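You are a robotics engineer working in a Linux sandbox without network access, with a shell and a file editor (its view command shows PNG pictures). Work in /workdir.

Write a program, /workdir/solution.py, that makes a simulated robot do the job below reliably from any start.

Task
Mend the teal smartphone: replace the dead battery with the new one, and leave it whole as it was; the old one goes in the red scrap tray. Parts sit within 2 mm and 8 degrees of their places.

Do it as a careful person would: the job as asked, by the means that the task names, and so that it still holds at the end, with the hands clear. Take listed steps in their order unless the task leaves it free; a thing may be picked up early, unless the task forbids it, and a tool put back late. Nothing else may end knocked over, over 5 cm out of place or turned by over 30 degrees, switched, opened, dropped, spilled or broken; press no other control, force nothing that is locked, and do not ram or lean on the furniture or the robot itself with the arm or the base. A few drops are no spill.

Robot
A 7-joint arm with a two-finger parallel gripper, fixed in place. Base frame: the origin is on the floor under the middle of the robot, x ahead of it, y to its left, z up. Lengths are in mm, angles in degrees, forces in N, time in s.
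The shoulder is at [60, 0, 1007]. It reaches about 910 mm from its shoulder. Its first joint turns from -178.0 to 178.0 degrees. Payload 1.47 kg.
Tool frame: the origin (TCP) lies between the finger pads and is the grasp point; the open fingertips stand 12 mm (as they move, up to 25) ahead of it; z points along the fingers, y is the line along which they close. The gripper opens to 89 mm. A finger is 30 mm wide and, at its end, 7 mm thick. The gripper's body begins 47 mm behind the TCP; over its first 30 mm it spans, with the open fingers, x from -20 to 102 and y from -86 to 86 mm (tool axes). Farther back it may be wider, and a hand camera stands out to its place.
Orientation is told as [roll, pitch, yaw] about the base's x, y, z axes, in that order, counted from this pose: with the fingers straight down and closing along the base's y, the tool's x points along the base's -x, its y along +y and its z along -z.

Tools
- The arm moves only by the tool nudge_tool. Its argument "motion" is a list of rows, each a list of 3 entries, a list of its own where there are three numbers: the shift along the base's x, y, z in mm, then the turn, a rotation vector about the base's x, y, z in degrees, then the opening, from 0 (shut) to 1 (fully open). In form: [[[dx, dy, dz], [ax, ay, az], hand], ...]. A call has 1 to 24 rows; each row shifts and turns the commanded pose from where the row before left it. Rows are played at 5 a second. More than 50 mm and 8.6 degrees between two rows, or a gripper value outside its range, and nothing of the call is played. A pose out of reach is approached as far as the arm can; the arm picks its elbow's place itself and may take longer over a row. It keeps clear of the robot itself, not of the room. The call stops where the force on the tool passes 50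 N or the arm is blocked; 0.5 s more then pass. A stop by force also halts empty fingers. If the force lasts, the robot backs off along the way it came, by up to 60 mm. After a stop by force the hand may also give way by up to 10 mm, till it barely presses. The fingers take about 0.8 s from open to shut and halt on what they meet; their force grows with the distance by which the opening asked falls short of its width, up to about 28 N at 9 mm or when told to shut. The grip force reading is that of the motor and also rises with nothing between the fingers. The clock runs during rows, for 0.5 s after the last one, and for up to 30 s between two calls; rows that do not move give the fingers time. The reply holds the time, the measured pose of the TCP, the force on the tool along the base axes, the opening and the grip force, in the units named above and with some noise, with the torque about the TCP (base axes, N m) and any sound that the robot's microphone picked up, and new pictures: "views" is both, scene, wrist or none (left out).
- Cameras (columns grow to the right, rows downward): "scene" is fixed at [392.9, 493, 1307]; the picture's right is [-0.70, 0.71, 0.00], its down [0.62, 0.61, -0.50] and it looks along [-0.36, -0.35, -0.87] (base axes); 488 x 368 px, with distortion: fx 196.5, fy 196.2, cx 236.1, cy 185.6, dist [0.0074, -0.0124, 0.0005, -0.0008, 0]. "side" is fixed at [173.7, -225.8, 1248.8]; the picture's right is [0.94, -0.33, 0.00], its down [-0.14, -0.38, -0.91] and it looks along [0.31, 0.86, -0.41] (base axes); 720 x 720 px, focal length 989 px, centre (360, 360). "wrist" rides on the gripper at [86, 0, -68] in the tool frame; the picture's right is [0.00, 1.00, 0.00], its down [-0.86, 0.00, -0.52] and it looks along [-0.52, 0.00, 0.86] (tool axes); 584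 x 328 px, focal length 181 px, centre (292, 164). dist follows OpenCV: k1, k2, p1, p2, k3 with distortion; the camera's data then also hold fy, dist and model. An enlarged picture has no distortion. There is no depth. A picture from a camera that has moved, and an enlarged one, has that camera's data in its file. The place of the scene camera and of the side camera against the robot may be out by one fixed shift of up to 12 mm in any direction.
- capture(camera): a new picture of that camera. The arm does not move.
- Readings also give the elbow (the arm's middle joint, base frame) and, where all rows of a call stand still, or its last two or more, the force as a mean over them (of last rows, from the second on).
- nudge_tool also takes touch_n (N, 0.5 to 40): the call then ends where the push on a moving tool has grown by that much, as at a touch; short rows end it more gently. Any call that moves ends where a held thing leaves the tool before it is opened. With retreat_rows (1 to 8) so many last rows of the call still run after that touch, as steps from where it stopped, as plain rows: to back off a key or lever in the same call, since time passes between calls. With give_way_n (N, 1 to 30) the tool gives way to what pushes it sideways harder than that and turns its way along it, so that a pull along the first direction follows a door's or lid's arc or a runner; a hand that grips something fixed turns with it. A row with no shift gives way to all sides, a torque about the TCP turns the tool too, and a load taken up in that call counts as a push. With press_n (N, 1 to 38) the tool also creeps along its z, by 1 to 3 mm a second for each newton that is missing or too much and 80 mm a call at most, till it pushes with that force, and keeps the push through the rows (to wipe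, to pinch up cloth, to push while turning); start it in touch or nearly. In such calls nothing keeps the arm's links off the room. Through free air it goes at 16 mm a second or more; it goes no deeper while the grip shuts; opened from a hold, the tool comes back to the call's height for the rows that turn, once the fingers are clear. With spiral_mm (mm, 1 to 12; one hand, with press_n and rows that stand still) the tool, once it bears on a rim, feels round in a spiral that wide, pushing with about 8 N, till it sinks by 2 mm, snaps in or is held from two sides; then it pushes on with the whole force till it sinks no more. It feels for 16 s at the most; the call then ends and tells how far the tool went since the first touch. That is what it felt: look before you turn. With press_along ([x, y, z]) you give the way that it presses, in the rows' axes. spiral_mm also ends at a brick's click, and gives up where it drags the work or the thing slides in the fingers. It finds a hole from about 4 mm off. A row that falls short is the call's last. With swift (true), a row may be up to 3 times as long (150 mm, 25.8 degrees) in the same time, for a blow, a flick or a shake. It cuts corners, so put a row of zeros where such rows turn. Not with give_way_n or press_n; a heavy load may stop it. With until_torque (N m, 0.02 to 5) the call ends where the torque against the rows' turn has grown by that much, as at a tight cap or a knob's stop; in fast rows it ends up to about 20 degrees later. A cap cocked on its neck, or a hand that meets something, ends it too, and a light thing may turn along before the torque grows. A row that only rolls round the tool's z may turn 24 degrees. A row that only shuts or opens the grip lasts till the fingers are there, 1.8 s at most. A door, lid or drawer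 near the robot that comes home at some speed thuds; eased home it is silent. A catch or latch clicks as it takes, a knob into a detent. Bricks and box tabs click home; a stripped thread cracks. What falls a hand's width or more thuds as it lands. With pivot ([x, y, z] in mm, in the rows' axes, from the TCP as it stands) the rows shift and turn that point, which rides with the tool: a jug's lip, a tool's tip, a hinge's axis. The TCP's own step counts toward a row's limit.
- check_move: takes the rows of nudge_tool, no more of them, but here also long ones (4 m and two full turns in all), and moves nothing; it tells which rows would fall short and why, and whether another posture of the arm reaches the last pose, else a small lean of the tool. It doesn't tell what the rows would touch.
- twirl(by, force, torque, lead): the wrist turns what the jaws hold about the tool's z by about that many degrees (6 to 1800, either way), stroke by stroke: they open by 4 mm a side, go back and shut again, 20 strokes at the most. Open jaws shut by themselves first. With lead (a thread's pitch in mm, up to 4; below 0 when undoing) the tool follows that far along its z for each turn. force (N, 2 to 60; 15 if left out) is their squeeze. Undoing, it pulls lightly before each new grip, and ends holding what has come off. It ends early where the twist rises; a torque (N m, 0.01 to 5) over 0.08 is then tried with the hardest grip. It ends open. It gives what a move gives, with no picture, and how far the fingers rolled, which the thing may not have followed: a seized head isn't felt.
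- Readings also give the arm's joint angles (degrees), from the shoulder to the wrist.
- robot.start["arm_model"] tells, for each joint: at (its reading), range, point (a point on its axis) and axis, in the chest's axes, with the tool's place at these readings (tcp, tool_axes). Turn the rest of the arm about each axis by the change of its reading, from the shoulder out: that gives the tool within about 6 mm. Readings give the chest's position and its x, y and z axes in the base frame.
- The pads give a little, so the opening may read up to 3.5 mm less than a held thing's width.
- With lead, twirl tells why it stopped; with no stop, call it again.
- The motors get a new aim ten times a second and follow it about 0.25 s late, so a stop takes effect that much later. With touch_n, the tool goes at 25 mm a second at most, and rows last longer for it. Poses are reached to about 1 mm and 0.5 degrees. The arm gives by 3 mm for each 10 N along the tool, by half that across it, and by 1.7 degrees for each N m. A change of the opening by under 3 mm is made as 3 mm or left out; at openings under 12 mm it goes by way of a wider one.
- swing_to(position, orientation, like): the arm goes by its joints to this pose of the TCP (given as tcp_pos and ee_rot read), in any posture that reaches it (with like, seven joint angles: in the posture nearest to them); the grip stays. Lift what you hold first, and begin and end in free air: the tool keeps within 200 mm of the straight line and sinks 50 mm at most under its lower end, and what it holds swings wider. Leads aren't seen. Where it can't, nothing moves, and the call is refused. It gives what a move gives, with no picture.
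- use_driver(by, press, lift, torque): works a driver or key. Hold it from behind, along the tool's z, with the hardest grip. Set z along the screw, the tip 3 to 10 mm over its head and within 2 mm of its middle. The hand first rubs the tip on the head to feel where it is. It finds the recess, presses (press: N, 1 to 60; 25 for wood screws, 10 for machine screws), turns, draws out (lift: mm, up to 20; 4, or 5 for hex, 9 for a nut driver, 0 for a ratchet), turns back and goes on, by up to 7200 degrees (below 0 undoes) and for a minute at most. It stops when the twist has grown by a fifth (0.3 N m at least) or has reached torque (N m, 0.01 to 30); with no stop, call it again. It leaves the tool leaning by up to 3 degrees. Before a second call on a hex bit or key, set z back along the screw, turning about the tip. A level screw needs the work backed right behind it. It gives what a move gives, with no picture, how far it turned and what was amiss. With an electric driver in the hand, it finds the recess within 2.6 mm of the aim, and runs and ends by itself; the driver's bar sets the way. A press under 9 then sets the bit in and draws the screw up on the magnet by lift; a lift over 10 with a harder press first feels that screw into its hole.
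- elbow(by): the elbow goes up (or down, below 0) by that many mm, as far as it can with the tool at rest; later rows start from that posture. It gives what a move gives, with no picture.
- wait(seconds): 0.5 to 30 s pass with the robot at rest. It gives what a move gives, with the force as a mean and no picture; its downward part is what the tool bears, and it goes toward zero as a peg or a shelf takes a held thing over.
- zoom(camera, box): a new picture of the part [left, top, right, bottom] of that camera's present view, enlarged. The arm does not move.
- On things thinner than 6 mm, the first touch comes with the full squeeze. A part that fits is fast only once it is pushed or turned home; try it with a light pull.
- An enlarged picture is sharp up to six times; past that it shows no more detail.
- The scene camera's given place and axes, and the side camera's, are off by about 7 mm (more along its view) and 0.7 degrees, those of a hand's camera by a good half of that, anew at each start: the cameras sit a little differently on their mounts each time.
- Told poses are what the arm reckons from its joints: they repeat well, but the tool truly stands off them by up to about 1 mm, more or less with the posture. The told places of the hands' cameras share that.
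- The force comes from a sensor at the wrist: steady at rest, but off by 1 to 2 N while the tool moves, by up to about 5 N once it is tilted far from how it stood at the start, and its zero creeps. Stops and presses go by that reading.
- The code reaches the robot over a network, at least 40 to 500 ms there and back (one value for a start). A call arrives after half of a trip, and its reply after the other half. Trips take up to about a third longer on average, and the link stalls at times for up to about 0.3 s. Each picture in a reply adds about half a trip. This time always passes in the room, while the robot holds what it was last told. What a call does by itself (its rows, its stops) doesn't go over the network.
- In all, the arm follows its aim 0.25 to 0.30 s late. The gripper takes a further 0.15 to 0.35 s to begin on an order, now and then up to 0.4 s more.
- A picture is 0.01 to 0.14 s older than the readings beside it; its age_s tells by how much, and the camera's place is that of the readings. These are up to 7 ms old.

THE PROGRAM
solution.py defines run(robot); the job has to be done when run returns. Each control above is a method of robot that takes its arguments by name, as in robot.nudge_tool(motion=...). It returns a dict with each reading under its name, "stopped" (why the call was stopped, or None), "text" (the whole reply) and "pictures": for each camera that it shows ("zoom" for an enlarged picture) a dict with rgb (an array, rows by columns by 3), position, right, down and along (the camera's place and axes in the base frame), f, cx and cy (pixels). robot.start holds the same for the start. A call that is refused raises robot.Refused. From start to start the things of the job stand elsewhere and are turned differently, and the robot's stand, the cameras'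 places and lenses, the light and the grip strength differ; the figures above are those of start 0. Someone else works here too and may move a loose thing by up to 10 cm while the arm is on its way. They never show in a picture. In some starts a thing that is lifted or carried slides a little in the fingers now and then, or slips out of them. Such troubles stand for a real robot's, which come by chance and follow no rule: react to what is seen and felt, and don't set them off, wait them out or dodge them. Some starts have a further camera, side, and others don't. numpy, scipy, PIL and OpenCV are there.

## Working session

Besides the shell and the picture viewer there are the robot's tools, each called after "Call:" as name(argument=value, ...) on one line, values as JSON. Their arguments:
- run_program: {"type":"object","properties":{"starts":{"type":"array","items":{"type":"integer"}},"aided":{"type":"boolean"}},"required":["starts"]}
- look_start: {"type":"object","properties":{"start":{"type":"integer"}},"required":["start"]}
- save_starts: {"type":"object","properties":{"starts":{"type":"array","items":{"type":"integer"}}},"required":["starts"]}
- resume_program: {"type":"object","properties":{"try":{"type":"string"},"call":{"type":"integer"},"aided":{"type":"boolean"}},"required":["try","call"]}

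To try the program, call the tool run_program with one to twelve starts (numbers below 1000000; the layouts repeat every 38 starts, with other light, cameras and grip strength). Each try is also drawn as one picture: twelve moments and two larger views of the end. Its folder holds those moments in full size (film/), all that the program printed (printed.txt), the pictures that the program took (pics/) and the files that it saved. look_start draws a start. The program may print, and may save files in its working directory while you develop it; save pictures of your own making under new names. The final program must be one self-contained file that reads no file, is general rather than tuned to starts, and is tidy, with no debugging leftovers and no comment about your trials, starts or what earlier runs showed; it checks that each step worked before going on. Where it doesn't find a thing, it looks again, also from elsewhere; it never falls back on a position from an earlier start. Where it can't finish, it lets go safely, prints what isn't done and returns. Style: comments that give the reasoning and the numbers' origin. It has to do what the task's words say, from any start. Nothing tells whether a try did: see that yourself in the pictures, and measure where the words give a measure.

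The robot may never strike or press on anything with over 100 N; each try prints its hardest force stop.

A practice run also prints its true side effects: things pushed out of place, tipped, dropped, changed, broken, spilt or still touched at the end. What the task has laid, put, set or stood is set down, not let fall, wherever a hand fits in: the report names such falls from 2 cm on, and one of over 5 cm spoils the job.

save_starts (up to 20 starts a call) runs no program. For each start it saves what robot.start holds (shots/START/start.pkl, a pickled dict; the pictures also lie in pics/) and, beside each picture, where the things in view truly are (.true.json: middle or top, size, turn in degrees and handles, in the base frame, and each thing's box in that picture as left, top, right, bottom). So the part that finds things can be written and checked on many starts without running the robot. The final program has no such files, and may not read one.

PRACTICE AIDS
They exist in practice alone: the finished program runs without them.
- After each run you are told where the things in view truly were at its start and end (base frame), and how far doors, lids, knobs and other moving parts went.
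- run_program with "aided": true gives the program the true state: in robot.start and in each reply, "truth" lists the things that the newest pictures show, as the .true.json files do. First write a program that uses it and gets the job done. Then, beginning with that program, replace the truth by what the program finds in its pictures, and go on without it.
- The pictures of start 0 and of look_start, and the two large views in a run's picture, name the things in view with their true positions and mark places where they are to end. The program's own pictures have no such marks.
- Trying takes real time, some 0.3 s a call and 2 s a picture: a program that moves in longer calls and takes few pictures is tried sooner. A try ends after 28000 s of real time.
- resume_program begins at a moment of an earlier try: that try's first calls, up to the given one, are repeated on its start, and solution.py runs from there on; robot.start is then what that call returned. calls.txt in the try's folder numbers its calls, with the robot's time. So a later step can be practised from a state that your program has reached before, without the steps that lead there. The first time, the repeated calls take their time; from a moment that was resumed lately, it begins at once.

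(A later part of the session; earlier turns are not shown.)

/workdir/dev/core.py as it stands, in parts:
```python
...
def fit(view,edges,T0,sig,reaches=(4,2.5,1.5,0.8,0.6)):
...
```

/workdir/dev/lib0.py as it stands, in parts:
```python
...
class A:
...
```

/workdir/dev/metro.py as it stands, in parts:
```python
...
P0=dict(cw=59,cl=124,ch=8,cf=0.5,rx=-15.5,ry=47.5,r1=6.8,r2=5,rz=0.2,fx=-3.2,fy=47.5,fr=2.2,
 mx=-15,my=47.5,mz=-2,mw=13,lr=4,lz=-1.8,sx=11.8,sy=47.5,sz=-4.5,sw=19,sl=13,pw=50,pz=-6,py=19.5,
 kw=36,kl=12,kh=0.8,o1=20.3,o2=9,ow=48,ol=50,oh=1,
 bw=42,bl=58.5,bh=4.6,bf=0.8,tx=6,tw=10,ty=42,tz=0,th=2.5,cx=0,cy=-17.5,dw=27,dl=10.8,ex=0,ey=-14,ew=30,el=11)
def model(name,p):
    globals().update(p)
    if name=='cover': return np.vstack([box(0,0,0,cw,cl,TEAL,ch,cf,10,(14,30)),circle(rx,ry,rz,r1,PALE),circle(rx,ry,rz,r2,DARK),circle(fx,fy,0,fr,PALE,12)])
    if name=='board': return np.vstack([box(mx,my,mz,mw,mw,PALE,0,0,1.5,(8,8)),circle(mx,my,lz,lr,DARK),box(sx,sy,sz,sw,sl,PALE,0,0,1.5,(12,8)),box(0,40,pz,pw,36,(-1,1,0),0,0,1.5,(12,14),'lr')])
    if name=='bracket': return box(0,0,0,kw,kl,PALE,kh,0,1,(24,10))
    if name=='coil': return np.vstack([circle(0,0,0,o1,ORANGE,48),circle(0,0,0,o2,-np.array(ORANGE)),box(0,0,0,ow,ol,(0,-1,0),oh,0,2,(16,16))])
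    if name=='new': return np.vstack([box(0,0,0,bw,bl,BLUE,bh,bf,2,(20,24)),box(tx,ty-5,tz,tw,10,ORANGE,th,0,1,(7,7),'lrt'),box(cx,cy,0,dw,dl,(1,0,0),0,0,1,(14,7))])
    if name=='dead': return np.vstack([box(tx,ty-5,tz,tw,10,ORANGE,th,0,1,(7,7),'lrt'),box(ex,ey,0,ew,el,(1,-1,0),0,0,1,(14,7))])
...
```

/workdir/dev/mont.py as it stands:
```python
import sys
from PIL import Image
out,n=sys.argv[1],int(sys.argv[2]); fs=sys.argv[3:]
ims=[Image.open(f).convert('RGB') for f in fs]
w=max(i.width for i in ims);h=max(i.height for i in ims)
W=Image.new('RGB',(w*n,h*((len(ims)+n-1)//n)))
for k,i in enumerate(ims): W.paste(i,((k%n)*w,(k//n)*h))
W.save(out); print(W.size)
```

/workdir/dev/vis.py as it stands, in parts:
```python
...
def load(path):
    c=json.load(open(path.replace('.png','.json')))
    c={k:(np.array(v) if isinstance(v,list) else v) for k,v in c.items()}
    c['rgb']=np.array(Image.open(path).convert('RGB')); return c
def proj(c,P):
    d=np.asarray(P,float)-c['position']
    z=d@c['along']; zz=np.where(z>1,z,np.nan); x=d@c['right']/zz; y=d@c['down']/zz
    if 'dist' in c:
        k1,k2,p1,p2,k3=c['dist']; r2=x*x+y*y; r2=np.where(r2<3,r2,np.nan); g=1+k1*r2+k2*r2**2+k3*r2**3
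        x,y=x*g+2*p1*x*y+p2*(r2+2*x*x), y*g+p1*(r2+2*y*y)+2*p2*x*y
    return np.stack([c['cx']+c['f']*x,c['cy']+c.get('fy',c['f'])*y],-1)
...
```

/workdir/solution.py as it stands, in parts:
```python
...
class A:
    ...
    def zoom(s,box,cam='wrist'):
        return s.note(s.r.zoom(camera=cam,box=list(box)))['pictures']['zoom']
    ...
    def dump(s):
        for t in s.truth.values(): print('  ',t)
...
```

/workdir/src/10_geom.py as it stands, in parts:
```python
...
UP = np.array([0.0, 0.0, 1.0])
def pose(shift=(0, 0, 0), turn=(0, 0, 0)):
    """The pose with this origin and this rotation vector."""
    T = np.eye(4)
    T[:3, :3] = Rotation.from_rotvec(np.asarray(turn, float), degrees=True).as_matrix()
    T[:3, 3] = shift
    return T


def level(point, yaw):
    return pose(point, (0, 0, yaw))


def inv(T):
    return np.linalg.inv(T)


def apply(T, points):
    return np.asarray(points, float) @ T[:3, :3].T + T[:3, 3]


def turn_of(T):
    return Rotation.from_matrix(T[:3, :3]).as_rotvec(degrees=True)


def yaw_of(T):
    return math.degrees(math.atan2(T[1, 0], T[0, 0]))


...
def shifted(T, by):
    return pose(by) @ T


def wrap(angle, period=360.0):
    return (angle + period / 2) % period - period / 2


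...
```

```bash
cd /workdir; python3 - <<'E'
import pickle,json,numpy as np,cv2,colorsys
exec(open('dev/vis.py').read())
for i in range(20):
    s=pickle.load(open(f'shots/{i}/start.pkl','rb'))
    t={x['name']:x for x in json.load(open(f'shots/{i}/pics/000_scene.true.json'))['things']}
    c=s['pictures']['scene']; C=np.array(t['smartphone cover']['centre']);C[2]=0
    out=[]
    for P in (C+Z*779, C+Z*740-V*150+U*60, np.array(t['red scrap tray']['top'])+Z*5, np.array(t['new battery']['centre'])):
        q=proj(c,P)
        try:
            x,y=int(q[0]),int(q[1]); col=np.median(c['rgb'][y-1:y+2,x-1:x+2].reshape(-1,3),0); h,sa,v=colorsys.rgb_to_hsv(*col); out.append('%3d %.2f %3d'%(h*360,sa,v))
        except Exception: out.append('   -   ')
    print(i,' | '.join(out))
E
```

```text
0 178 0.58  97 |    -    |   3 0.76 144 | 220 0.56 133
1 177 0.59  97 | 109 0.21 136 |   3 0.72 125 | 220 0.57 133
2 174 0.62  96 |    -    |   5 0.78 136 | 216 0.59 123
3 170 0.51  91 |  95 0.24 123 |   6 0.68 128 | 220 0.46 110
4 193 0.22 185 | 144 0.22 146 |   1 0.63 144 | 220 0.40 118
5 178 0.54  90 | 114 0.19 110 |   3 0.74 127 | 220 0.57 113
6 181 0.64 108 | 120 0.16 170 |   3 0.76 147 | 219 0.58 154
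7 183 0.55 114 | 140 0.19 139 |   1 0.67 139 | 220 0.53 141
8 185 0.59  80 | 148 0.22 106 |   0 0.64  98 | 222 0.62  87
9 188 0.56  79 | 156 0.15  89 |   2 0.62  87 | 229 0.45  62
10 175 0.65  20 | 112 0.17 141 |   3 0.71 156 |  26 0.29  99
11 188 0.56  77 | 146 0.21  85 |   1 0.68  92 | 222 0.63 102
12 177 0.52  91 | 102 0.22 111 |   4 0.72 132 | 220 0.49 118
13 184 0.37 108 | 125 0.14 146 |   0 0.53 120 | 231 0.24 121
14 183 0.20 164 | 132 0.18 142 |   3 0.49 164 | 348 0.09  58
15 175 0.51  86 |  97 0.22 111 |   4 0.76 132 | 221 0.55 110
16 182 0.53 101 | 120 0.15 143 |   2 0.65 150 | 224 0.45 140
17 191 0.68  87 | 164 0.26 117 |   0 0.67  90 | 221 0.66 128
18 183 0.64  86 | 138 0.22 119 |   2 0.73 119 | 218 0.61 126
19 175 0.37 112 | 106 0.17 151 |   4 0.63 137 | 227 0.37 130
numpy/_core/fromnumeric.py:3860: RuntimeWarning: Mean of empty slice.
  return _methods._mean(a, axis=axis, dtype=dtype,
numpy/_core/_methods.py:136: RuntimeWarning: invalid value encountered in divide
  ret = um.true_divide(
```

```bash
cd /workdir; cat > src/40_arm.py <<'E'
# --------------------------------------------------------------------------
# The arm. The "hand" is the tool's frame turned so that it reads like a part:
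# origin at the TCP, x along the jaws' travel, y toward the camera, z up.
# --------------------------------------------------------------------------

FULL_GAP = 88.9                             # finger_gap with the jaws fully open
CAMERA = pose((0, 86, 68), (148.85, 0, 0))  # the wrist camera on the hand, from its data sheet


def finger_reach(gap):
    """How far the fingertips stand ahead of the TCP. The fingers swing on 55 mm
    links, which gives the 12 mm (open) to 25 mm (shut) of the data sheet."""
    return math.sqrt(55 ** 2 - (gap / 2 - 9) ** 2) - 29.7


class Arm:
    def __init__(self, robot):
        self.robot = robot
        self.sounds = ""
        self.note(robot.start)
        self.opening = min(1.0, self.gap / FULL_GAP)
        self.shoulder = np.array(robot.start["chest position"]) + (60, 0, 0)
        self.mount = np.eye(4)              # the camera's true place against its told one
        self.gains = np.ones(3)             # white balance

    def note(self, reply):
        self.hand = pose(reply["tcp_pos"])
        self.hand[:3, :3] = Rotation.from_euler("xyz", reply["ee_rot"], degrees=True).as_matrix()
        self.hand = self.hand @ level((0, 0, 0), 90)
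        self.gap = reply["finger_gap"]
        self.force = np.array(reply.get("mean force", reply["wrist_force"]))
        self.roll = reply["joint angles"][-1]
        self.sounds += str(reply.get("heard") or "")
        return reply

    def play(self, steps, **options):
        """Plays (shift, turn) steps. False if the arm was stopped or fell short."""
        rows = [[list(map(float, d)), list(map(float, w)), self.opening] for d, w in steps]
        for first in range(0, len(rows), 24):
            reply = self.note(self.robot.nudge_tool(motion=rows[first:first + 24], **options))
            if reply["stopped"] or "out of reach" in reply["text"]:
                return False
        return True

    def bearing(self, T):
        x, y = T[:2, 3] - self.shoulder[:2]
        return math.degrees(math.atan2(y, x))

    def move(self, goal, step=40.0, rest=1, **options):
        """A straight move. It turns the way round that keeps the last joint in its range."""
        start = self.hand
        spin = wrap(yaw_of(goal) - yaw_of(start))
        roll = self.roll + wrap(self.bearing(goal) - self.bearing(start)) - spin
        spin += roll - wrap(roll)
        lean = turn_of(inv(level((0, 0, 0), spin) @ start) @ goal)
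        way = goal[:3, 3] - start[:3, 3]
        n = math.ceil(max(np.linalg.norm(way) / step, (abs(spin) + np.linalg.norm(lean)) / 8, 1))
        path = [level((0, 0, 0), spin * k / n) @ start @ pose(turn=lean * k / n) for k in range(n + 1)]
        steps = [(way / n, turn_of(b @ inv(a))) for a, b in zip(path, path[1:])]
        return self.play(steps + [STILL] * rest, **options)

    def shift(self, by, **options):
        return self.move(shifted(self.hand, by), **options)

    def set_gap(self, gap):
        self.opening = float(np.clip(gap / FULL_GAP, 0, 1))
        self.play([STILL] * 2)

    def view(self, picture):
        return View(picture, self.mount, self.gains)

    def wide_view(self):
        return self.view(self.note(self.robot.capture(camera="wrist"))["pictures"]["wrist"])

    def close_view(self, points):
        """An enlarged picture that holds these points, or a whole one if they are out of sight."""
        lens = self.robot.start["pictures"]["wrist"]
        size = np.array(lens["rgb"].shape[1::-1])
        p = apply(inv(self.hand @ CAMERA @ self.mount), points)
        q = p[:, :2] / np.maximum(p[:, 2:], 1) * lens["f"] + (lens["cx"], lens["cy"])
        q = np.clip(q, 0, size)
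        half = size * np.clip((np.ptp(q, axis=0) / size).max(), 1 / 6, 1) / 2
        middle = np.clip((q.min(0) + q.max(0)) / 2, half, size - half)
        box = [int(round(b)) for b in (*(middle - half), *(middle + half))]
        return self.view(self.note(self.robot.zoom(camera="wrist", box=box))["pictures"]["zoom"])


STILL = (np.zeros(3), np.zeros(3))

E
cat > src/20_view.py <<'E'
class View:
    def __init__(self, picture, mount=np.eye(4), gains=1.0):
        self.rgb = (picture["rgb"] * gains).astype(np.float32)
        self.told = pose(picture["position"])
        axes = np.column_stack([picture[k] for k in ("right", "down", "along")])
        self.told[:3, :3] = Rotation.from_matrix(axes).as_matrix()
        self.pose = self.told @ mount
E
cat > dev/s1.py <<'E'
def run(robot):
    arm=Arm(robot)
    w=robot.start['pictures']['wrist']; v=arm.view(w); D=inv(arm.hand@CAMERA)@v.told; print(np.round(D[:3,3],2),np.round(turn_of(D),2))
    t={x['name']:x for x in robot.start['truth']} if not isinstance(robot.start['truth'],dict) else {x['name']:x for x in robot.start['truth']['things']}
    P=level(np.array(t['smartphone cover']['centre'])+UP*4,45)
    b=arm.bearing(P); r=np.array([math.cos(math.radians(b)),math.sin(math.radians(b)),0])
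    z=max(1030,arm.hand[2,3])
    arm.move(level(np.r_[(arm.shoulder+430*r)[:2],z],b+90)); arm.wide_view()
    for u,vv in((-120,-110),(-20,-60)):
        arm.move(P@pose((u,vv,130),(30,0,0))); arm.wide_view()
    for yaw in(0,45,-45):
        arm.move(P@level((0,0,55),yaw)); arm.close_view(apply(P,[[-35,-67,0],[35,-67,0],[35,67,0],[-35,67,0]]))
E
cat src/10_geom.py src/20_view.py src/40_arm.py dev/s1.py > solution.py
```

```text
(no output)
```

Call:
run_program(starts=[0,1,2,3,4,5,6,7,8,9], aided=true)

```text
start 0: the program crashed; ended at 10 s after 3 calls; force stops 0; side effects: none; picture: runs/013_start0/film.png
truly, at the start (base frame, mm): new battery middle [343.0, 417.0, 754.0], turned 56.0 degrees; smartphone cover middle [424.0, 580.0, 775.0], turned 45.0 degrees; red scrap tray top [272.0, 513.0, 744.0], turned 45.0 degrees; battery rest middle [348.0, 414.0, 746.0], turned 56.0 degrees; scrap tray middle [272.0, 513.0, 752.0], turned 45.0 degrees
truly, at the end (base frame, mm): new battery middle [343.0, 417.0, 754.0], turned 56.0 degrees; smartphone cover middle [424.0, 580.0, 775.0], turned 45.0 degrees; red scrap tray top [272.0, 513.0, 744.0], turned 45.0 degrees; battery rest middle [348.0, 414.0, 746.0], turned 56.0 degrees; scrap tray middle [272.0, 513.0, 752.0], turned 45.0 degrees
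[-0.73 -0.29  0.7 ] [ 0.1  -0.03 -0.03]
Traceback (most recent call last):
  File "solution.py", line 163, in run
    arm.move(level(np.r_[(arm.shoulder+430*r)[:2],z],b+90)); arm.wide_view()
                                                             ~~~~~~~~~~~~~^^
  File "solution.py", line 139, in wide_view
    return self.view(self.note(self.robot.capture(camera="wrist"))["pictures"]["wrist"])
                     ~~~~~~~~~^^^^^^^^^^^^^^^^^^^^^^^^^^^^^^^^^^^^
  File "solution.py", line 93, in note
    self.hand = pose(reply["tcp_pos"])
                     ~~~~~^^^^^^^^^^^
KeyError: 'tcp_pos'

start 1: the program crashed; ended at 3 s after 2 calls; force stops 0; side effects: none; picture: runs/013_start1/film.png
truly, at the start (base frame, mm): new battery middle [348.0, 428.0, 754.0], turned 60.0 degrees; smartphone cover middle [353.0, 580.0, 775.0], turned 45.0 degrees; red scrap tray top [228.0, 550.0, 744.0], turned -42.0 degrees; door lever middle [-271.0, 538.0, 1021.0], turned to -0.0 degrees (shut 0.0, open 40.0); scrap tray middle [228.0, 550.0, 752.0], turned -42.0 degrees
truly, at the end (base frame, mm): new battery middle [348.0, 428.0, 754.0], turned 60.0 degrees; smartphone cover middle [353.0, 580.0, 775.0], turned 45.0 degrees; red scrap tray top [228.0, 550.0, 744.0], turned -42.0 degrees; battery rest middle [354.0, 425.0, 746.0], turned 60.0 degrees; scrap tray middle [228.0, 550.0, 752.0], turned -42.0 degrees
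truly, parts that move: door lever turns from 0 (shut) to 40 (open) degrees: -0 at the start, -0 to -0 on the way, -0 at the end
[-0.1  -0.19  0.7 ] [0.07 0.   0.06]
Traceback (most recent call last):
  File "solution.py", line 163, in run
    arm.move(level(np.r_[(arm.shoulder+430*r)[:2],z],b+90)); arm.wide_view()
                                                             ~~~~~~~~~~~~~^^
  File "solution.py", line 139, in wide_view
    return self.view(self.note(self.robot.capture(camera="wrist"))["pictures"]["wrist"])
                     ~~~~~~~~~^^^^^^^^^^^^^^^^^^^^^^^^^^^^^^^^^^^^
  File "solution.py", line 93, in note
    self.hand = pose(reply["tcp_pos"])
                     ~~~~~^^^^^^^^^^^
KeyError: 'tcp_pos'

start 2: the program crashed; ended at 9 s after 3 calls; force stops 0; side effects: none; picture: runs/013_start2/film.png
truly, at the start (base frame, mm): new battery middle [277.0, 384.0, 754.0], turned 78.0 degrees; smartphone cover middle [318.0, 545.0, 775.0], turned 45.0 degrees; red scrap tray top [166.0, 477.0, 744.0], turned 45.0 degrees; door lever middle [-307.0, 502.0, 1021.0], turned to -0.0 degrees (shut 0.0, open 40.0); scrap tray middle [166.0, 477.0, 752.0], turned 45.0 degrees; door middle [-511.0, 298.0, 999.0], turned to 0.0 degrees (shut 0.0, open 100.0)
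truly, at the end (base frame, mm): new battery middle [277.0, 384.0, 754.0], turned 78.0 degrees; smartphone cover middle [318.0, 545.0, 775.0], turned 45.0 degrees; red scrap tray top [166.0, 477.0, 744.0], turned 45.0 degrees; battery rest middle [284.0, 383.0, 746.0], turned 78.0 degrees; scrap tray middle [166.0, 477.0, 752.0], turned 45.0 degrees; smartphone leaflet middle [175.0, 771.0, 873.0], turned 41.0 degrees
truly, parts that move: door lever turns from 0 (shut) to 40 (open) degrees: -0 at the start, -0 to -0 on the way, -0 at the end; door turns from 0 (shut) to 100 (open) degrees: 0 at the start, 0 to 0 on the way, 0 at the end
[-0.55 -1.58  0.1 ] [-0.02 -0.01  0.01]
Traceback (most recent call last):
  File "solution.py", line 163, in run
    arm.move(level(np.r_[(arm.shoulder+430*r)[:2],z],b+90)); arm.wide_view()
                                                             ~~~~~~~~~~~~~^^
  File "solution.py", line 139, in wide_view
    return self.view(self.note(self.robot.capture(camera="wrist"))["pictures"]["wrist"])
                     ~~~~~~~~~^^^^^^^^^^^^^^^^^^^^^^^^^^^^^^^^^^^^
  File "solution.py", line 93, in note
    self.hand = pose(reply["tcp_pos"])
                     ~~~~~^^^^^^^^^^^
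KeyError: 'tcp_pos'

start 3: the program crashed; ended at 9 s after 3 calls; force stops 0; side effects: none; picture: runs/013_start3/film.png
truly, at the start (base frame, mm): new battery middle [334.0, 414.0, 754.0], turned 34.0 degrees; smartphone cover middle [424.0, 580.0, 775.0], turned 45.0 degrees; red scrap tray top [272.0, 513.0, 744.0], turned 45.0 degrees; battery rest middle [337.0, 408.0, 746.0], turned 34.0 degrees
truly, at the end (base frame, mm): new battery middle [334.0, 414.0, 754.0], turned 34.0 degrees; smartphone cover middle [424.0, 580.0, 775.0], turned 45.0 degrees; red scrap tray top [272.0, 513.0, 744.0], turned 45.0 degrees; battery rest middle [337.0, 408.0, 746.0], turned 34.0 degrees; scrap tray middle [272.0, 513.0, 752.0], turned 45.0 degrees
[ 0.25 -0.02  0.81] [ 0.01 -0.02  0.07]
Traceback (most recent call last):
  File "solution.py", line 163, in run
    arm.move(level(np.r_[(arm.shoulder+430*r)[:2],z],b+90)); arm.wide_view()
                                                             ~~~~~~~~~~~~~^^
  File "solution.py", line 139, in wide_view
    return self.view(self.note(self.robot.capture(camera="wrist"))["pictures"]["wrist"])
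                     ~~~~~~~~~^^^^^^^^^^^^^^^^^^^^^^^^^^^^^^^^^^^^
  File "solution.py", line 93, in note
    self.hand = pose(reply["tcp_pos"])
                     ~~~~~^^^^^^^^^^^
KeyError: 'tcp_pos'

start 4: the program crashed; ended at 10 s after 3 calls; force stops 0; side effects: none; picture: runs/013_start4/film.png
truly, at the start (base frame, mm): new battery middle [370.0, 330.0, 754.0], turned 76.0 degrees; smartphone cover middle [424.0, 509.0, 775.0], turned 45.0 degrees; red scrap tray top [272.0, 442.0, 744.0], turned 45.0 degrees; scrap tray middle [272.0, 442.0, 752.0], turned 45.0 degrees; smartphone leaflet middle [239.0, 681.0, 873.0], turned 40.0 degrees; battery rest middle [376.0, 328.0, 746.0], turned 76.0 degrees; door lever middle [-200.0, 467.0, 1021.0], turned to -0.0 degrees (shut 0.0, open 40.0)
truly, at the end (base frame, mm): new battery middle [370.0, 330.0, 754.0], turned 76.0 degrees; smartphone cover middle [424.0, 509.0, 775.0], turned 45.0 degrees; red scrap tray top [272.0, 442.0, 744.0], turned 45.0 degrees; battery rest middle [376.0, 328.0, 746.0], turned 76.0 degrees; scrap tray middle [272.0, 442.0, 752.0], turned 45.0 degrees; smartphone leaflet middle [239.0, 681.0, 873.0], turned 40.0 degrees
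truly, parts that move: door lever turns from 0 (shut) to 40 (open) degrees: -0 at the start, -0 to -0 on the way, -0 at the end
[-0.1  -1.36  0.12] [ 0.01 -0.04 -0.  ]
Traceback (most recent call last):
  File "solution.py", line 163, in run
    arm.move(level(np.r_[(arm.shoulder+430*r)[:2],z],b+90)); arm.wide_view()
                                                             ~~~~~~~~~~~~~^^
  File "solution.py", line 139, in wide_view
    return self.view(self.note(self.robot.capture(camera="wrist"))["pictures"]["wrist"])
                     ~~~~~~~~~^^^^^^^^^^^^^^^^^^^^^^^^^^^^^^^^^^^^
  File "solution.py", line 93, in note
    self.hand = pose(reply["tcp_pos"])
                     ~~~~~^^^^^^^^^^^
KeyError: 'tcp_pos'

start 5: the program crashed; ended at 3 s after 2 calls; force stops 0; side effects: none; picture: runs/013_start5/film.png
truly, at the start (base frame, mm): new battery middle [317.0, 319.0, 754.0], turned 59.0 degrees; smartphone cover middle [353.0, 509.0, 775.0], turned 45.0 degrees; red scrap tray top [201.0, 442.0, 744.0], turned 45.0 degrees; scrap tray middle [201.0, 442.0, 752.0], turned 45.0 degrees; battery rest middle [323.0, 316.0, 746.0], turned 59.0 degrees; smartphone leaflet middle [198.0, 722.0, 873.0], turned 49.0 degrees
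truly, at the end (base frame, mm): new battery middle [317.0, 319.0, 754.0], turned 59.0 degrees; smartphone cover middle [353.0, 509.0, 775.0], turned 45.0 degrees; red scrap tray top [201.0, 442.0, 744.0], turned 45.0 degrees; battery rest middle [323.0, 316.0, 746.0], turned 59.0 degrees; scrap tray middle [201.0, 442.0, 752.0], turned 45.0 degrees; smartphone leaflet middle [198.0, 722.0, 873.0], turned 49.0 degrees
[-0.1  -2.08  0.15] [0.04 0.01 0.06]
Traceback (most recent call last):
  File "solution.py", line 163, in run
    arm.move(level(np.r_[(arm.shoulder+430*r)[:2],z],b+90)); arm.wide_view()
                                                             ~~~~~~~~~~~~~^^
  File "solution.py", line 139, in wide_view
    return self.view(self.note(self.robot.capture(camera="wrist"))["pictures"]["wrist"])
                     ~~~~~~~~~^^^^^^^^^^^^^^^^^^^^^^^^^^^^^^^^^^^^
  File "solution.py", line 93, in note
    self.hand = pose(reply["tcp_pos"])
                     ~~~~~^^^^^^^^^^^
KeyError: 'tcp_pos'

start 6: the program crashed; ended at 9 s after 3 calls; force stops 0; side effects: none; picture: runs/013_start6/film.png
truly, at the start (base frame, mm): new battery middle [277.0, 387.0, 754.0], turned 62.0 degrees; smartphone cover middle [283.0, 580.0, 775.0], turned 45.0 degrees; red scrap tray top [131.0, 513.0, 744.0], turned 45.0 degrees; scrap tray middle [131.0, 513.0, 752.0], turned 45.0 degrees; door lever middle [-342.0, 538.0, 1021.0], turned to -0.0 degrees (shut 0.0, open 40.0); smartphone leaflet middle [81.0, 741.0, 873.0], turned 44.0 degrees; battery rest middle [283.0, 384.0, 746.0], turned 62.0 degrees
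truly, at the end (base frame, mm): new battery middle [277.0, 387.0, 754.0], turned 62.0 degrees; smartphone cover middle [283.0, 580.0, 775.0], turned 45.0 degrees; red scrap tray top [131.0, 513.0, 744.0], turned 45.0 degrees; battery rest middle [283.0, 384.0, 746.0], turned 62.0 degrees; scrap tray middle [131.0, 513.0, 752.0], turned 45.0 degrees; smartphone leaflet middle [81.0, 741.0, 873.0], turned 44.0 degrees
truly, parts that move: door lever turns from 0 (shut) to 40 (open) degrees: -0 at the start, -0 to -0 on the way, -0 at the end
[-0.9  -0.93  0.37] [0.12 0.02 0.04]
Traceback (most recent call last):
  File "solution.py", line 163, in run
    arm.move(level(np.r_[(arm.shoulder+430*r)[:2],z],b+90)); arm.wide_view()
                                                             ~~~~~~~~~~~~~^^
  File "solution.py", line 139, in wide_view
    return self.view(self.note(self.robot.capture(camera="wrist"))["pictures"]["wrist"])
                     ~~~~~~~~~^^^^^^^^^^^^^^^^^^^^^^^^^^^^^^^^^^^^
  File "solution.py", line 93, in note
    self.hand = pose(reply["tcp_pos"])
                     ~~~~~^^^^^^^^^^^
KeyError: 'tcp_pos'

start 7: the program crashed; ended at 3 s after 2 calls; force stops 0; side effects: none; picture: runs/013_start7/film.png
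truly, at the start (base frame, mm): new battery middle [382.0, 293.0, 754.0], turned 46.0 degrees; smartphone cover middle [460.0, 474.0, 775.0], turned 45.0 degrees; red scrap tray top [308.0, 407.0, 744.0], turned 45.0 degrees; battery rest middle [387.0, 289.0, 746.0], turned 46.0 degrees; scrap tray middle [308.0, 407.0, 752.0], turned 45.0 degrees
truly, at the end (base frame, mm): new battery middle [382.0, 293.0, 754.0], turned 46.0 degrees; smartphone cover middle [460.0, 474.0, 775.0], turned 45.0 degrees; red scrap tray top [308.0, 407.0, 744.0], turned 45.0 degrees; battery rest middle [387.0, 289.0, 746.0], turned 46.0 degrees; scrap tray middle [308.0, 407.0, 752.0], turned 45.0 degrees; smartphone leaflet middle [242.0, 629.0, 873.0], turned 49.0 degrees
[-0.5  -1.27  0.17] [ 0.09 -0.09 -0.11]
Traceback (most recent call last):
  File "solution.py", line 163, in run
    arm.move(level(np.r_[(arm.shoulder+430*r)[:2],z],b+90)); arm.wide_view()
                                                             ~~~~~~~~~~~~~^^
  File "solution.py", line 139, in wide_view
    return self.view(self.note(self.robot.capture(camera="wrist"))["pictures"]["wrist"])
                     ~~~~~~~~~^^^^^^^^^^^^^^^^^^^^^^^^^^^^^^^^^^^^
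  File "solution.py", line 93, in note
    self.hand = pose(reply["tcp_pos"])
                     ~~~~~^^^^^^^^^^^
KeyError: 'tcp_pos'

start 8: the program crashed; ended at 3 s after 2 calls; force stops 0; side effects: none; picture: runs/013_start8/film.png
truly, at the start (base frame, mm): new battery middle [233.0, 279.0, 754.0], turned 26.0 degrees; smartphone cover middle [318.0, 474.0, 775.0], turned 45.0 degrees; red scrap tray top [166.0, 407.0, 744.0], turned 45.0 degrees; battery rest middle [236.0, 274.0, 746.0], turned 26.0 degrees; scrap tray middle [166.0, 407.0, 752.0], turned 45.0 degrees
truly, at the end (base frame, mm): new battery middle [233.0, 279.0, 754.0], turned 26.0 degrees; smartphone cover middle [318.0, 474.0, 775.0], turned 45.0 degrees; red scrap tray top [166.0, 407.0, 744.0], turned 45.0 degrees; scrap tray middle [166.0, 407.0, 752.0], turned 45.0 degrees; battery rest middle [236.0, 274.0, 746.0], turned 26.0 degrees; smartphone leaflet middle [160.0, 653.0, 873.0], turned 44.0 degrees
[-0.8  -0.61  4.3 ] [-0.01 -0.06 -0.08]
Traceback (most recent call last):
  File "solution.py", line 163, in run
    arm.move(level(np.r_[(arm.shoulder+430*r)[:2],z],b+90)); arm.wide_view()
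                                                             ~~~~~~~~~~~~~^^
  File "solution.py", line 139, in wide_view
    return self.view(self.note(self.robot.capture(camera="wrist"))["pictures"]["wrist"])
                     ~~~~~~~~~^^^^^^^^^^^^^^^^^^^^^^^^^^^^^^^^^^^^
  File "solution.py", line 93, in note
    self.hand = pose(reply["tcp_pos"])
                     ~~~~~^^^^^^^^^^^
KeyError: 'tcp_pos'

start 9: the program crashed; ended at 10 s after 3 calls; force stops 0; side effects: none; picture: runs/013_start9/film.png
truly, at the start (base frame, mm): new battery middle [288.0, 306.0, 754.0], turned 47.0 degrees; smartphone cover middle [353.0, 509.0, 775.0], turned 45.0 degrees; red scrap tray top [201.0, 442.0, 744.0], turned 45.0 degrees; scrap tray middle [201.0, 442.0, 752.0], turned 45.0 degrees; smartphone leaflet middle [177.0, 683.0, 873.0], turned 46.0 degrees; battery rest middle [293.0, 301.0, 746.0], turned 47.0 degrees
truly, at the end (base frame, mm): new battery middle [288.0, 306.0, 754.0], turned 47.0 degrees; smartphone cover middle [353.0, 509.0, 775.0], turned 45.0 degrees; red scrap tray top [201.0, 442.0, 744.0], turned 45.0 degrees; battery rest middle [293.0, 301.0, 746.0], turned 47.0 degrees; scrap tray middle [201.0, 442.0, 752.0], turned 45.0 degrees; smartphone leaflet middle [177.0, 683.0, 873.0], turned 46.0 degrees
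[ 0.43 -0.62  0.44] [-0.05  0.01 -0.02]
Traceback (most recent call last):
  File "solution.py", line 163, in run
    arm.move(level(np.r_[(arm.shoulder+430*r)[:2],z],b+90)); arm.wide_view()
                                                             ~~~~~~~~~~~~~^^
  File "solution.py", line 139, in wide_view
    return self.view(self.note(self.robot.capture(camera="wrist"))["pictures"]["wrist"])
                     ~~~~~~~~~^^^^^^^^^^^^^^^^^^^^^^^^^^^^^^^^^^^^
  File "solution.py", line 93, in note
    self.hand = pose(reply["tcp_pos"])
                     ~~~~~^^^^^^^^^^^
KeyError: 'tcp_pos'
```

```bash
cd /workdir; sed -i 's/self.view(self.note(self.robot.capture(camera="wrist"))\["pictures"\]/self.view(self.robot.capture(camera="wrist")["pictures"]/; s/self.view(self.note(self.robot.zoom(camera="wrist", box=box))\["pictures"\]/self.view(self.robot.zoom(camera="wrist", box=box)["pictures"]/' src/40_arm.py
cat > dev/s1.py <<'E'
def run(robot):
    arm=Arm(robot)
    def rep(v):
        D=inv(arm.hand@CAMERA)@v.told; print(np.round(D[:3,3],2),np.round(turn_of(D),2))
    rep(arm.view(robot.start['pictures']['wrist']))
    t={x['name']:x for x in robot.start['truth']} if not isinstance(robot.start['truth'],dict) else {x['name']:x for x in robot.start['truth']['things']}
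    P=level(np.array(t['smartphone cover']['centre'])+UP*4,45)
    b=arm.bearing(P); r=np.array([math.cos(math.radians(b)),math.sin(math.radians(b)),0])
    z=max(1030,arm.hand[2,3])
    arm.move(level(np.r_[(arm.shoulder+430*r)[:2],z],yaw_of(arm.hand))); rep(arm.wide_view())
    for u,vv in((-120,-110),(-20,-60)):
        arm.move(P@pose((u,vv,130),(30,0,0))); rep(arm.wide_view())
    for yaw in(0,45,-45):
        arm.move(P@level((0,0,55),yaw)); rep(arm.close_view(apply(P,[[-35,-67,0],[35,-67,0],[35,67,0],[-35,67,0]])))
E
cat src/10_geom.py src/20_view.py src/40_arm.py dev/s1.py > solution.py
```

```text
(no output)
```

Call:
run_program(starts=[8], aided=true)

```text
start 8: the program ran to its end; ended at 17 s after 12 calls; force stops 0; side effects: none; picture: runs/014_start8/film.png
truly, at the start (base frame, mm): new battery middle [233.0, 279.0, 754.0], turned 26.0 degrees; smartphone cover middle [318.0, 474.0, 775.0], turned 45.0 degrees; red scrap tray top [166.0, 407.0, 744.0], turned 45.0 degrees; battery rest middle [236.0, 274.0, 746.0], turned 26.0 degrees; scrap tray middle [166.0, 407.0, 752.0], turned 45.0 degrees
truly, at the end (base frame, mm): new battery middle [233.0, 279.0, 754.0], turned 26.0 degrees; smartphone cover middle [318.0, 474.0, 775.0], turned 45.0 degrees; red scrap tray top [166.0, 407.0, 744.0], turned 45.0 degrees; scrap tray middle [166.0, 407.0, 752.0], turned 45.0 degrees; smartphone leaflet middle [160.0, 653.0, 873.0], turned 44.0 degrees; battery rest middle [236.0, 274.0, 746.0], turned 26.0 degrees; polishing cloth middle [546.0, 725.0, 758.0], its own corners [[602.0, 713.0, 741.0], [589.0, 792.0, 751.0], [419.0, 720.0, 741.0], [561.0, 664.0, 741.0]], 24% lying open
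[-0.8  -0.61  4.3 ] [-0.01 -0.06 -0.08]
[-0.71 -0.63  3.94] [-0.03  0.03 -0.04]
[-0.68 -0.2   4.49] [-0.08 -0.01 -0.09]
[-0.39  0.04  4.52] [ 0.01  0.02 -0.02]
[-0.5  -0.24  4.47] [-0.03  0.03  0.  ]
[-0.81 -1.11  4.53] [-0.06 -0.06 -0.07]
[ 0.08 -0.2   4.61] [-0.01  0.11 -0.04]
```

```bash
cd /workdir; cat > dev/s2.py <<'E'
def run(robot):
    arm=Arm(robot)
    def rep(v,tag):
        D=inv(arm.hand@CAMERA)@v.told; print(tag,arm.hand[:3,3],v.told[:3,3],np.round(D[:3,3],2),np.round(turn_of(D),2))
    P=level((318,474,779),45)
    arm.move(level((300,330,1030),90))
    for yaw,du in((0,0),(0,2),(0,4),(45,0),(-45,0)):
        arm.move(P@level((du,0,55),yaw)); pts=apply(P,[[-35,-67,0],[35,-67,0],[35,67,0],[-35,67,0]])
        rep(arm.close_view(pts),'first')
        arm.note(robot.wait(seconds=1)); rep(arm.close_view(pts),'wait ')
        r=arm.note(robot.nudge_tool(motion=[[[0,0,0],[0,0,0],1]],views='wrist')); rep(arm.view(r['pictures']['wrist']),'same ')
E
cat src/10_geom.py src/20_view.py src/40_arm.py dev/s2.py > solution.py
```

```text
(no output)
```

Call:
run_program(starts=[8])

```text
start 8: the program ran to its end; ended at 32 s after 26 calls; force stops 0; side effects: none; picture: runs/015_start8/film.png
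truly, at the start (base frame, mm): new battery middle [233.0, 279.0, 754.0], turned 26.0 degrees; smartphone cover middle [318.0, 474.0, 775.0], turned 45.0 degrees; red scrap tray top [166.0, 407.0, 744.0], turned 45.0 degrees; battery rest middle [236.0, 274.0, 746.0], turned 26.0 degrees; scrap tray middle [166.0, 407.0, 752.0], turned 45.0 degrees
truly, at the end (base frame, mm): new battery middle [233.0, 279.0, 754.0], turned 26.0 degrees; smartphone cover middle [318.0, 474.0, 775.0], turned 45.0 degrees; red scrap tray top [166.0, 407.0, 744.0], turned 45.0 degrees; scrap tray middle [166.0, 407.0, 752.0], turned 45.0 degrees; smartphone leaflet middle [160.0, 653.0, 873.0], turned 44.0 degrees; battery rest middle [236.0, 274.0, 746.0], turned 26.0 degrees; polishing cloth middle [546.0, 725.0, 758.0], its own corners [[602.0, 713.0, 741.0], [589.0, 792.0, 751.0], [419.0, 720.0, 741.0], [561.0, 664.0, 741.0]], 24% lying open
first [318.5 473.4 833.7] [259.  532.7 897.5] [-0.43 -0.46  4.63] [-0.07  0.05 -0.08]
wait  [318.7 473.6 833.8] [259.1 532.6 897.6] [-0.57 -0.34  4.7 ] [-0.06  0.    0.01]
same  [318.7 473.6 833.8] [259.1 532.6 897.6] [-0.57 -0.34  4.7 ] [-0.06  0.    0.01]
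first [319.3 475.7 834.5] [259.5 535.  898. ] [-0.5  -0.8   4.77] [-0.07  0.    0.  ]
wait  [319.2 475.6 834.4] [259.5 534.9 898. ] [-0.43 -0.69  4.73] [-0.07 -0.    0.  ]
same  [319.2 475.6 834.4] [259.5 534.9 898. ] [-0.43 -0.69  4.73] [-0.07 -0.    0.  ]
first [320.7 477.  834.5] [260.9 535.3 898.2] [-0.48 -0.1   4.97] [-0.05  0.02  0.01]
wait  [320.8 476.9 834.5] [260.9 535.3 898.2] [-0.48 -0.22  4.89] [-0.05  0.02  0.  ]
same  [320.8 476.9 834.4] [260.9 535.3 898.2] [-0.48 -0.17  4.81] [-0.05  0.02  0.01]
first [317.4 473.8 833.3] [232.9 473.4 897.1] [-0.55 -0.72  4.3 ] [-0.01 -0.08 -0.05]
wait  [317.6 473.7 833.3] [233.  473.4 897.1] [-0.6  -0.8   4.25] [-0.01 -0.05 -0.11]
same  [317.6 473.7 833.3] [233.  473.4 897.1] [-0.6  -0.8   4.25] [-0.01 -0.04 -0.12]
first [318.  474.6 835.1] [318.1 558.1 899. ] [-0.08  0.02  4.8 ] [-0.01  0.05 -0.08]
wait  [318.  474.5 835. ] [318. 558. 899.] [-0.03  0.07  4.72] [-0.01  0.   -0.02]
same  [318.  474.5 835. ] [318. 558. 899.] [-0.03  0.07  4.72] [-0.01  0.   -0.02]
```

```bash
cd /workdir; cat > /tmp/t.py <<'E'
__name__='x'
exec(open('/workdir/dev/metro.py').read())
import glob
p=dict(P0);p.update(cf=0.1,rx=-15.1,ry=47.66,r1=6.63,r2=4.89,rz=.15,fx=-3.06,fy=47.68,fr=2.12)
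e=model('cover',p)
for f in sorted(glob.glob('/workdir/runs/015_start8/pics/*zoom.png'))[1::2]:
    v=View(load(f)); T=level((318,474,779),45)
    T,q,(pts,good,r)=fit(v,e,T,[9,9,9,1,1,2],(8,6,4,2.5,1.5,.8,.6,.6))
    print(f[-13:],np.round(T[:3,3],2),np.round(turn_of(level((0,0,0),-45)@T),2),round(q,2),r[good].std().round(3))
E
python3 /tmp/t.py; cat runs/015_start8/pics/005_zoom.json
```

```text
/006_zoom.png [322.48 470.66 764.84] [0.17 0.53 0.34] 0.9 0.045
/011_zoom.png [322.42 470.99 764.78] [0.2  0.33 0.34] 0.91 0.049
/017_zoom.png [322.66 470.97 764.95] [0.26 0.4  0.35] 0.91 0.05
/024_zoom.png [322.65 474.62 764.35] [-0.52  0.2  -0.13] 0.95 0.118
/030_zoom.png [319.83 468.57 765.56] [ 0.61 -0.32  0.35] 0.91 0.063cat: runs/015_start8/pics/005_zoom.json: No such file or directory
```

```bash
cd /workdir; cat runs/015_start8/pics/006_zoom.json; echo; cat runs/015_start8/pics/00[0-9]_wrist.json; echo; python3 dev/mont.py pics/a.png 3 runs/015_start8/pics/{006,024,030}_zoom.png runs/014_start8/pics/*_wrist.png
```

```text
{"position": [259.1, 532.6, 897.6], "right": [0.7085, 0.7057, 0.0002], "down": [0.6036, -0.606, 0.5181], "along": [0.3658, -0.367, -0.8553], "f": 417.7, "cx": 293.2, "cy": 175.5, "age_s": 0.038}
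{"position": [361.7, 162.3, 1057.0], "right": [-0.0007, 1.0, -0.0017], "down": [0.8557, 0.0014, 0.5174], "along": [0.5174, -0.0011, -0.8557], "f": 180.8, "cx": 292.0, "cy": 164.0, "age_s": 0.039}{"position": [259.1, 532.6, 897.6], "right": [0.7085, 0.7057, 0.0002], "down": [0.6036, -0.606, 0.5181], "along": [0.3658, -0.367, -0.8553], "f": 180.8, "cx": 292.0, "cy": 164.0, "age_s": 0.026}
(1752, 984)
```

View /workdir/pics/a.png

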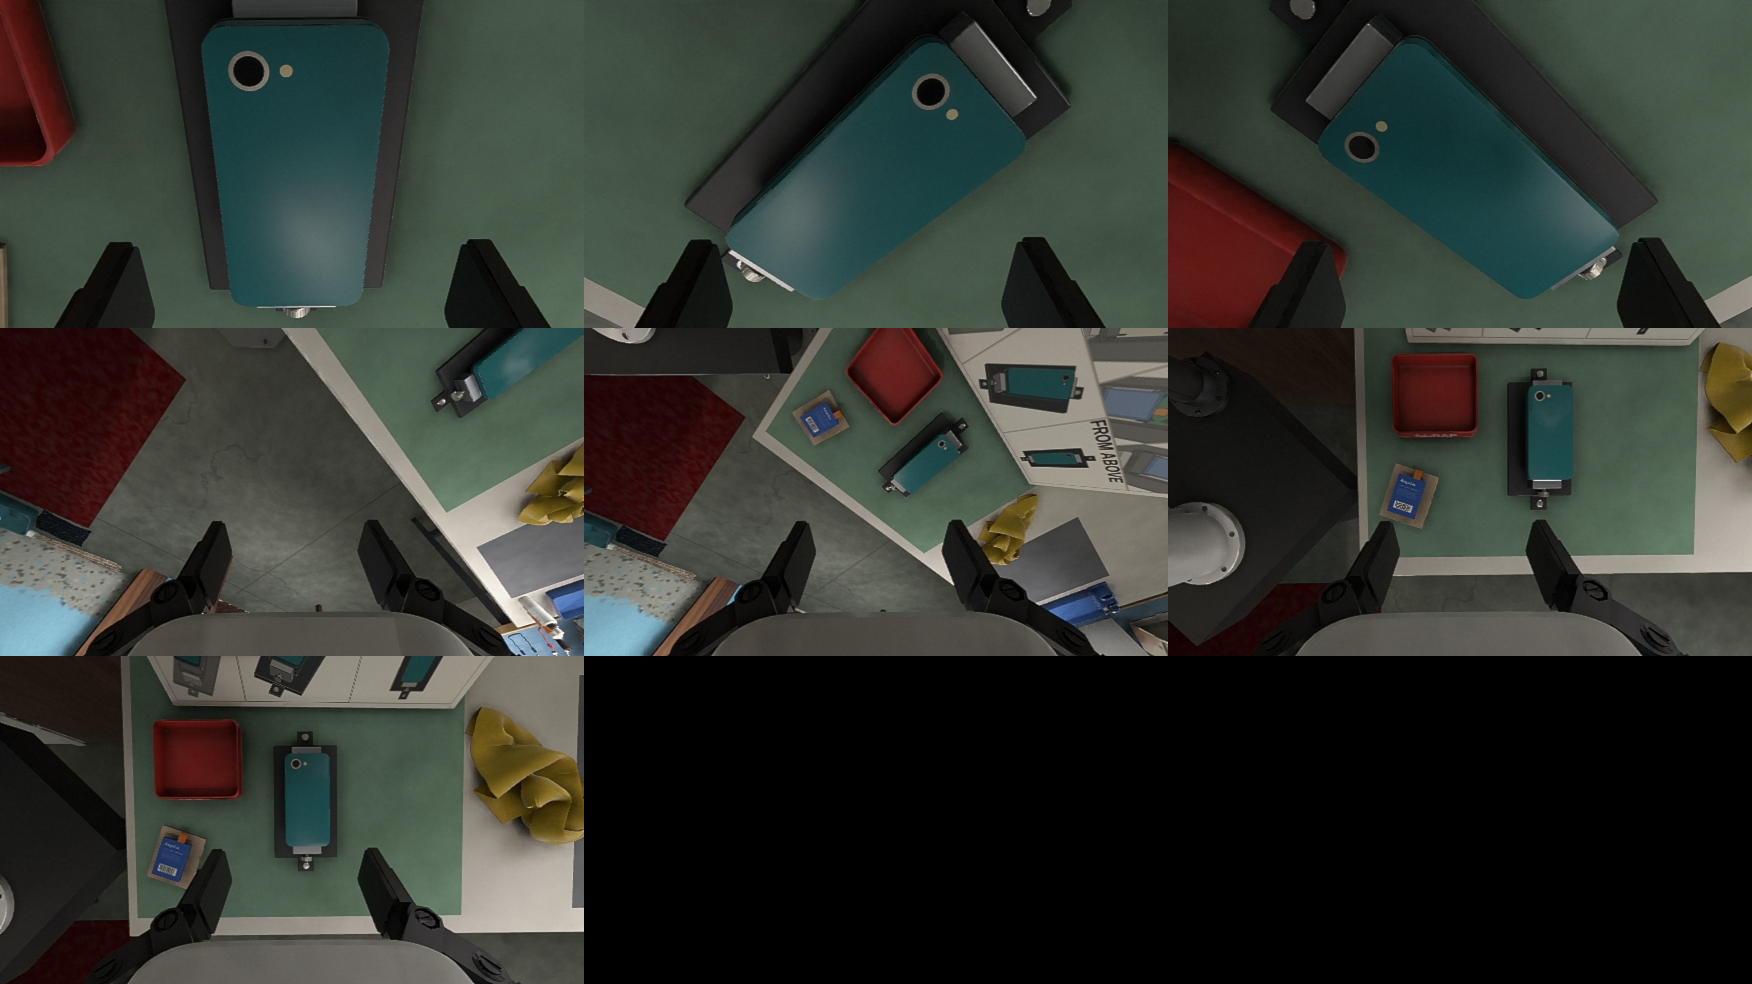

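```bash
cd /workdir; cat > dev/s3.py <<'E'
def run(robot):
    import pickle
    arm=Arm(robot)
    P=level((424,580,779),45)
    arm.move(level((300,330,1030),90))
    arm.move(P@level((0,0,45),0)); pts=apply(P,[[-35,-67,0],[35,-67,0],[35,67,0],[-35,67,0]])
    rng=np.random.default_rng(0); cmd=np.zeros(3); log=[]
    for k in range(36):
        d=rng.uniform(-3,3,3)-cmd if k<20 else np.array([0.2,0,0]) if k<28 else np.array([0,0,-0.25]); cmd=cmd+d
        arm.play([(d,np.zeros(3)),STILL]); v=arm.close_view(pts)
        log.append((cmd.copy(),arm.hand.copy(),v.told.copy()))
    pickle.dump(log,open('log.pkl','wb'))
E
cat src/10_geom.py src/20_view.py src/40_arm.py dev/s3.py > solution.py
```

```text
(no output)
```

Call:
run_program(starts=[3])

```text
start 3: the program ran to its end; ended at 48 s after 74 calls; force stops 0; side effects: none; picture: runs/016_start3/film.png
truly, at the start (base frame, mm): new battery middle [334.0, 414.0, 754.0], turned 34.0 degrees; smartphone cover middle [424.0, 580.0, 775.0], turned 45.0 degrees; red scrap tray top [272.0, 513.0, 744.0], turned 45.0 degrees; battery rest middle [337.0, 408.0, 746.0], turned 34.0 degrees
truly, at the end (base frame, mm): new battery middle [334.0, 414.0, 754.0], turned 34.0 degrees; smartphone cover middle [424.0, 580.0, 775.0], turned 45.0 degrees; red scrap tray top [272.0, 513.0, 744.0], turned 45.0 degrees; scrap tray middle [272.0, 513.0, 752.0], turned 45.0 degrees; battery rest middle [337.0, 408.0, 746.0], turned 34.0 degrees; smartphone leaflet middle [286.0, 830.0, 873.0], turned 43.0 degrees; polishing cloth middle [652.0, 831.0, 758.0], its own corners [[708.0, 819.0, 741.0], [695.0, 898.0, 751.0], [525.0, 826.0, 741.0], [667.0, 770.0, 741.0]], 24% lying open
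```

```bash
cd /workdir; cat > /tmp/t.py <<'E'
__name__='x'
exec(open('/workdir/dev/metro.py').read())
import glob,pickle
p=dict(P0);p.update(cf=0.1,rx=-15.1,ry=47.66,r1=6.63,r2=4.89,rz=.15,fx=-3.06,fy=47.68,fr=2.12)
e=model('cover',p)
d=sorted(glob.glob('/workdir/runs/*_start3'))[-1]
log=pickle.load(open(glob.glob(d+'/**/log.pkl',recursive=True)[0],'rb'))
CAMERA = pose((0, 86, 68), (148.85, 0, 0))
T=level((424,580,779),45); A=[];B=[];C=[]
for f,(cmd,hand,told) in zip(sorted(glob.glob(d+'/pics/*zoom.png')),log):
    v=View(load(f))
    if not A: T,q,_=fit(v,e,T,[9,9,9,1,1,2],(8,6,4,2.5,1.5,.8,.6,.6)); T0=T
    T,q,(pts,good,r)=fit(v,e,T0,[9,9,9,1,1,2],(1.5,.8,.6,.6))
    Tb=hand@CAMERA@inv(told)@T
    Tc=shifted(log[0][1],cmd)@CAMERA@inv(told)@T
    g=lambda T:np.r_[T[:3,3],turn_of(level((0,0,0),-45)@T)]
    A.append(g(T));B.append(g(Tb));C.append(g(Tc))
np.set_printoptions(precision=2,suppress=True,linewidth=150)
for n,X in zip(('told cam','tcp','cmd'),(A,B,C)): X=np.array(X); print(n,X.mean(0),X[:20].std(0),X[20:].std(0))
for k in range(20,36): print(*[(np.array(X)[k]-np.mean(X,0))[[0,1,2,5]] for X in (A,B,C)])
E
python3 /tmp/t.py
```

```text
told cam [425.31 582.81 779.96   0.05  -0.17   0.06] [0.11 0.11 0.08 0.03 0.06 0.01] [0.04 0.07 0.04 0.02 0.04 0.01]
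tcp [425.06 582.17 780.58   0.02  -0.11   0.05] [0.13 0.11 0.09 0.03 0.06 0.01] [0.02 0.07 0.06 0.02 0.04 0.01]
cmd [426.23 580.52 777.62   0.02  -0.11   0.05] [0.24 0.29 0.29 0.03 0.06 0.01] [0.42 0.07 0.33 0.02 0.04 0.01]
[-0.02 -0.19  0.05  0.  ] [ 0.01 -0.1  -0.02 -0.01] [ 0.12  0.02  0.15 -0.01]
[-0.   -0.18  0.05  0.01] [ 0.04 -0.1  -0.02  0.  ] [0.34 0.02 0.16 0.  ]
[ 0.   -0.18  0.06  0.  ] [ 0.03 -0.1  -0.01 -0.  ] [ 0.54  0.02  0.17 -0.  ]
[0.02 0.   0.04 0.  ] [-0.04  0.03 -0.05  0.01] [-0.33 -0.04  0.22  0.01]
[ 0.06 -0.02 -0.07 -0.01] [-0.01 -0.   -0.16 -0.01] [-0.1  -0.08  0.11 -0.01]
[ 0.06 -0.02 -0.06 -0.01] [-0.01 -0.   -0.14 -0.01] [ 0.1  -0.08  0.13 -0.01]
[ 0.04  0.01 -0.04  0.01] [-0.03  0.04 -0.13  0.01] [ 0.27 -0.04  0.14  0.01]
[ 0.06 -0.01 -0.05  0.  ] [-0.01  0.01 -0.14  0.  ] [ 0.5  -0.07  0.13  0.  ]
[ 0.05 -0.01 -0.07 -0.  ] [-0.02  0.01 -0.16 -0.  ] [ 0.48 -0.07 -0.13 -0.  ]
[ 0.04  0.01 -0.03  0.01] [-0.03  0.03 -0.13  0.01] [ 0.48 -0.04 -0.35  0.01]
[ 0.05  0.   -0.06  0.01] [-0.02  0.02 -0.15  0.01] [ 0.49 -0.05 -0.62  0.01]
[ 0.06 -0.02 -0.05  0.  ] [-0.03  0.09 -0.05  0.01] [-0.53 -0.19  0.13  0.01]
[ 0.1  -0.01 -0.04 -0.01] [ 0.    0.1  -0.04 -0.  ] [-0.49 -0.18 -0.12 -0.  ]
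[ 0.1  -0.01 -0.04 -0.01] [ 0.    0.1  -0.04 -0.  ] [-0.49 -0.17 -0.36 -0.  ]
[ 0.11 -0.   -0.01 -0.  ] [ 0.    0.11 -0.02  0.01] [-0.49 -0.16 -0.59  0.01]
[ 0.1  -0.01 -0.03 -0.01] [ 0.    0.1  -0.03 -0.  ] [-0.49 -0.17 -0.85 -0.  ]
```

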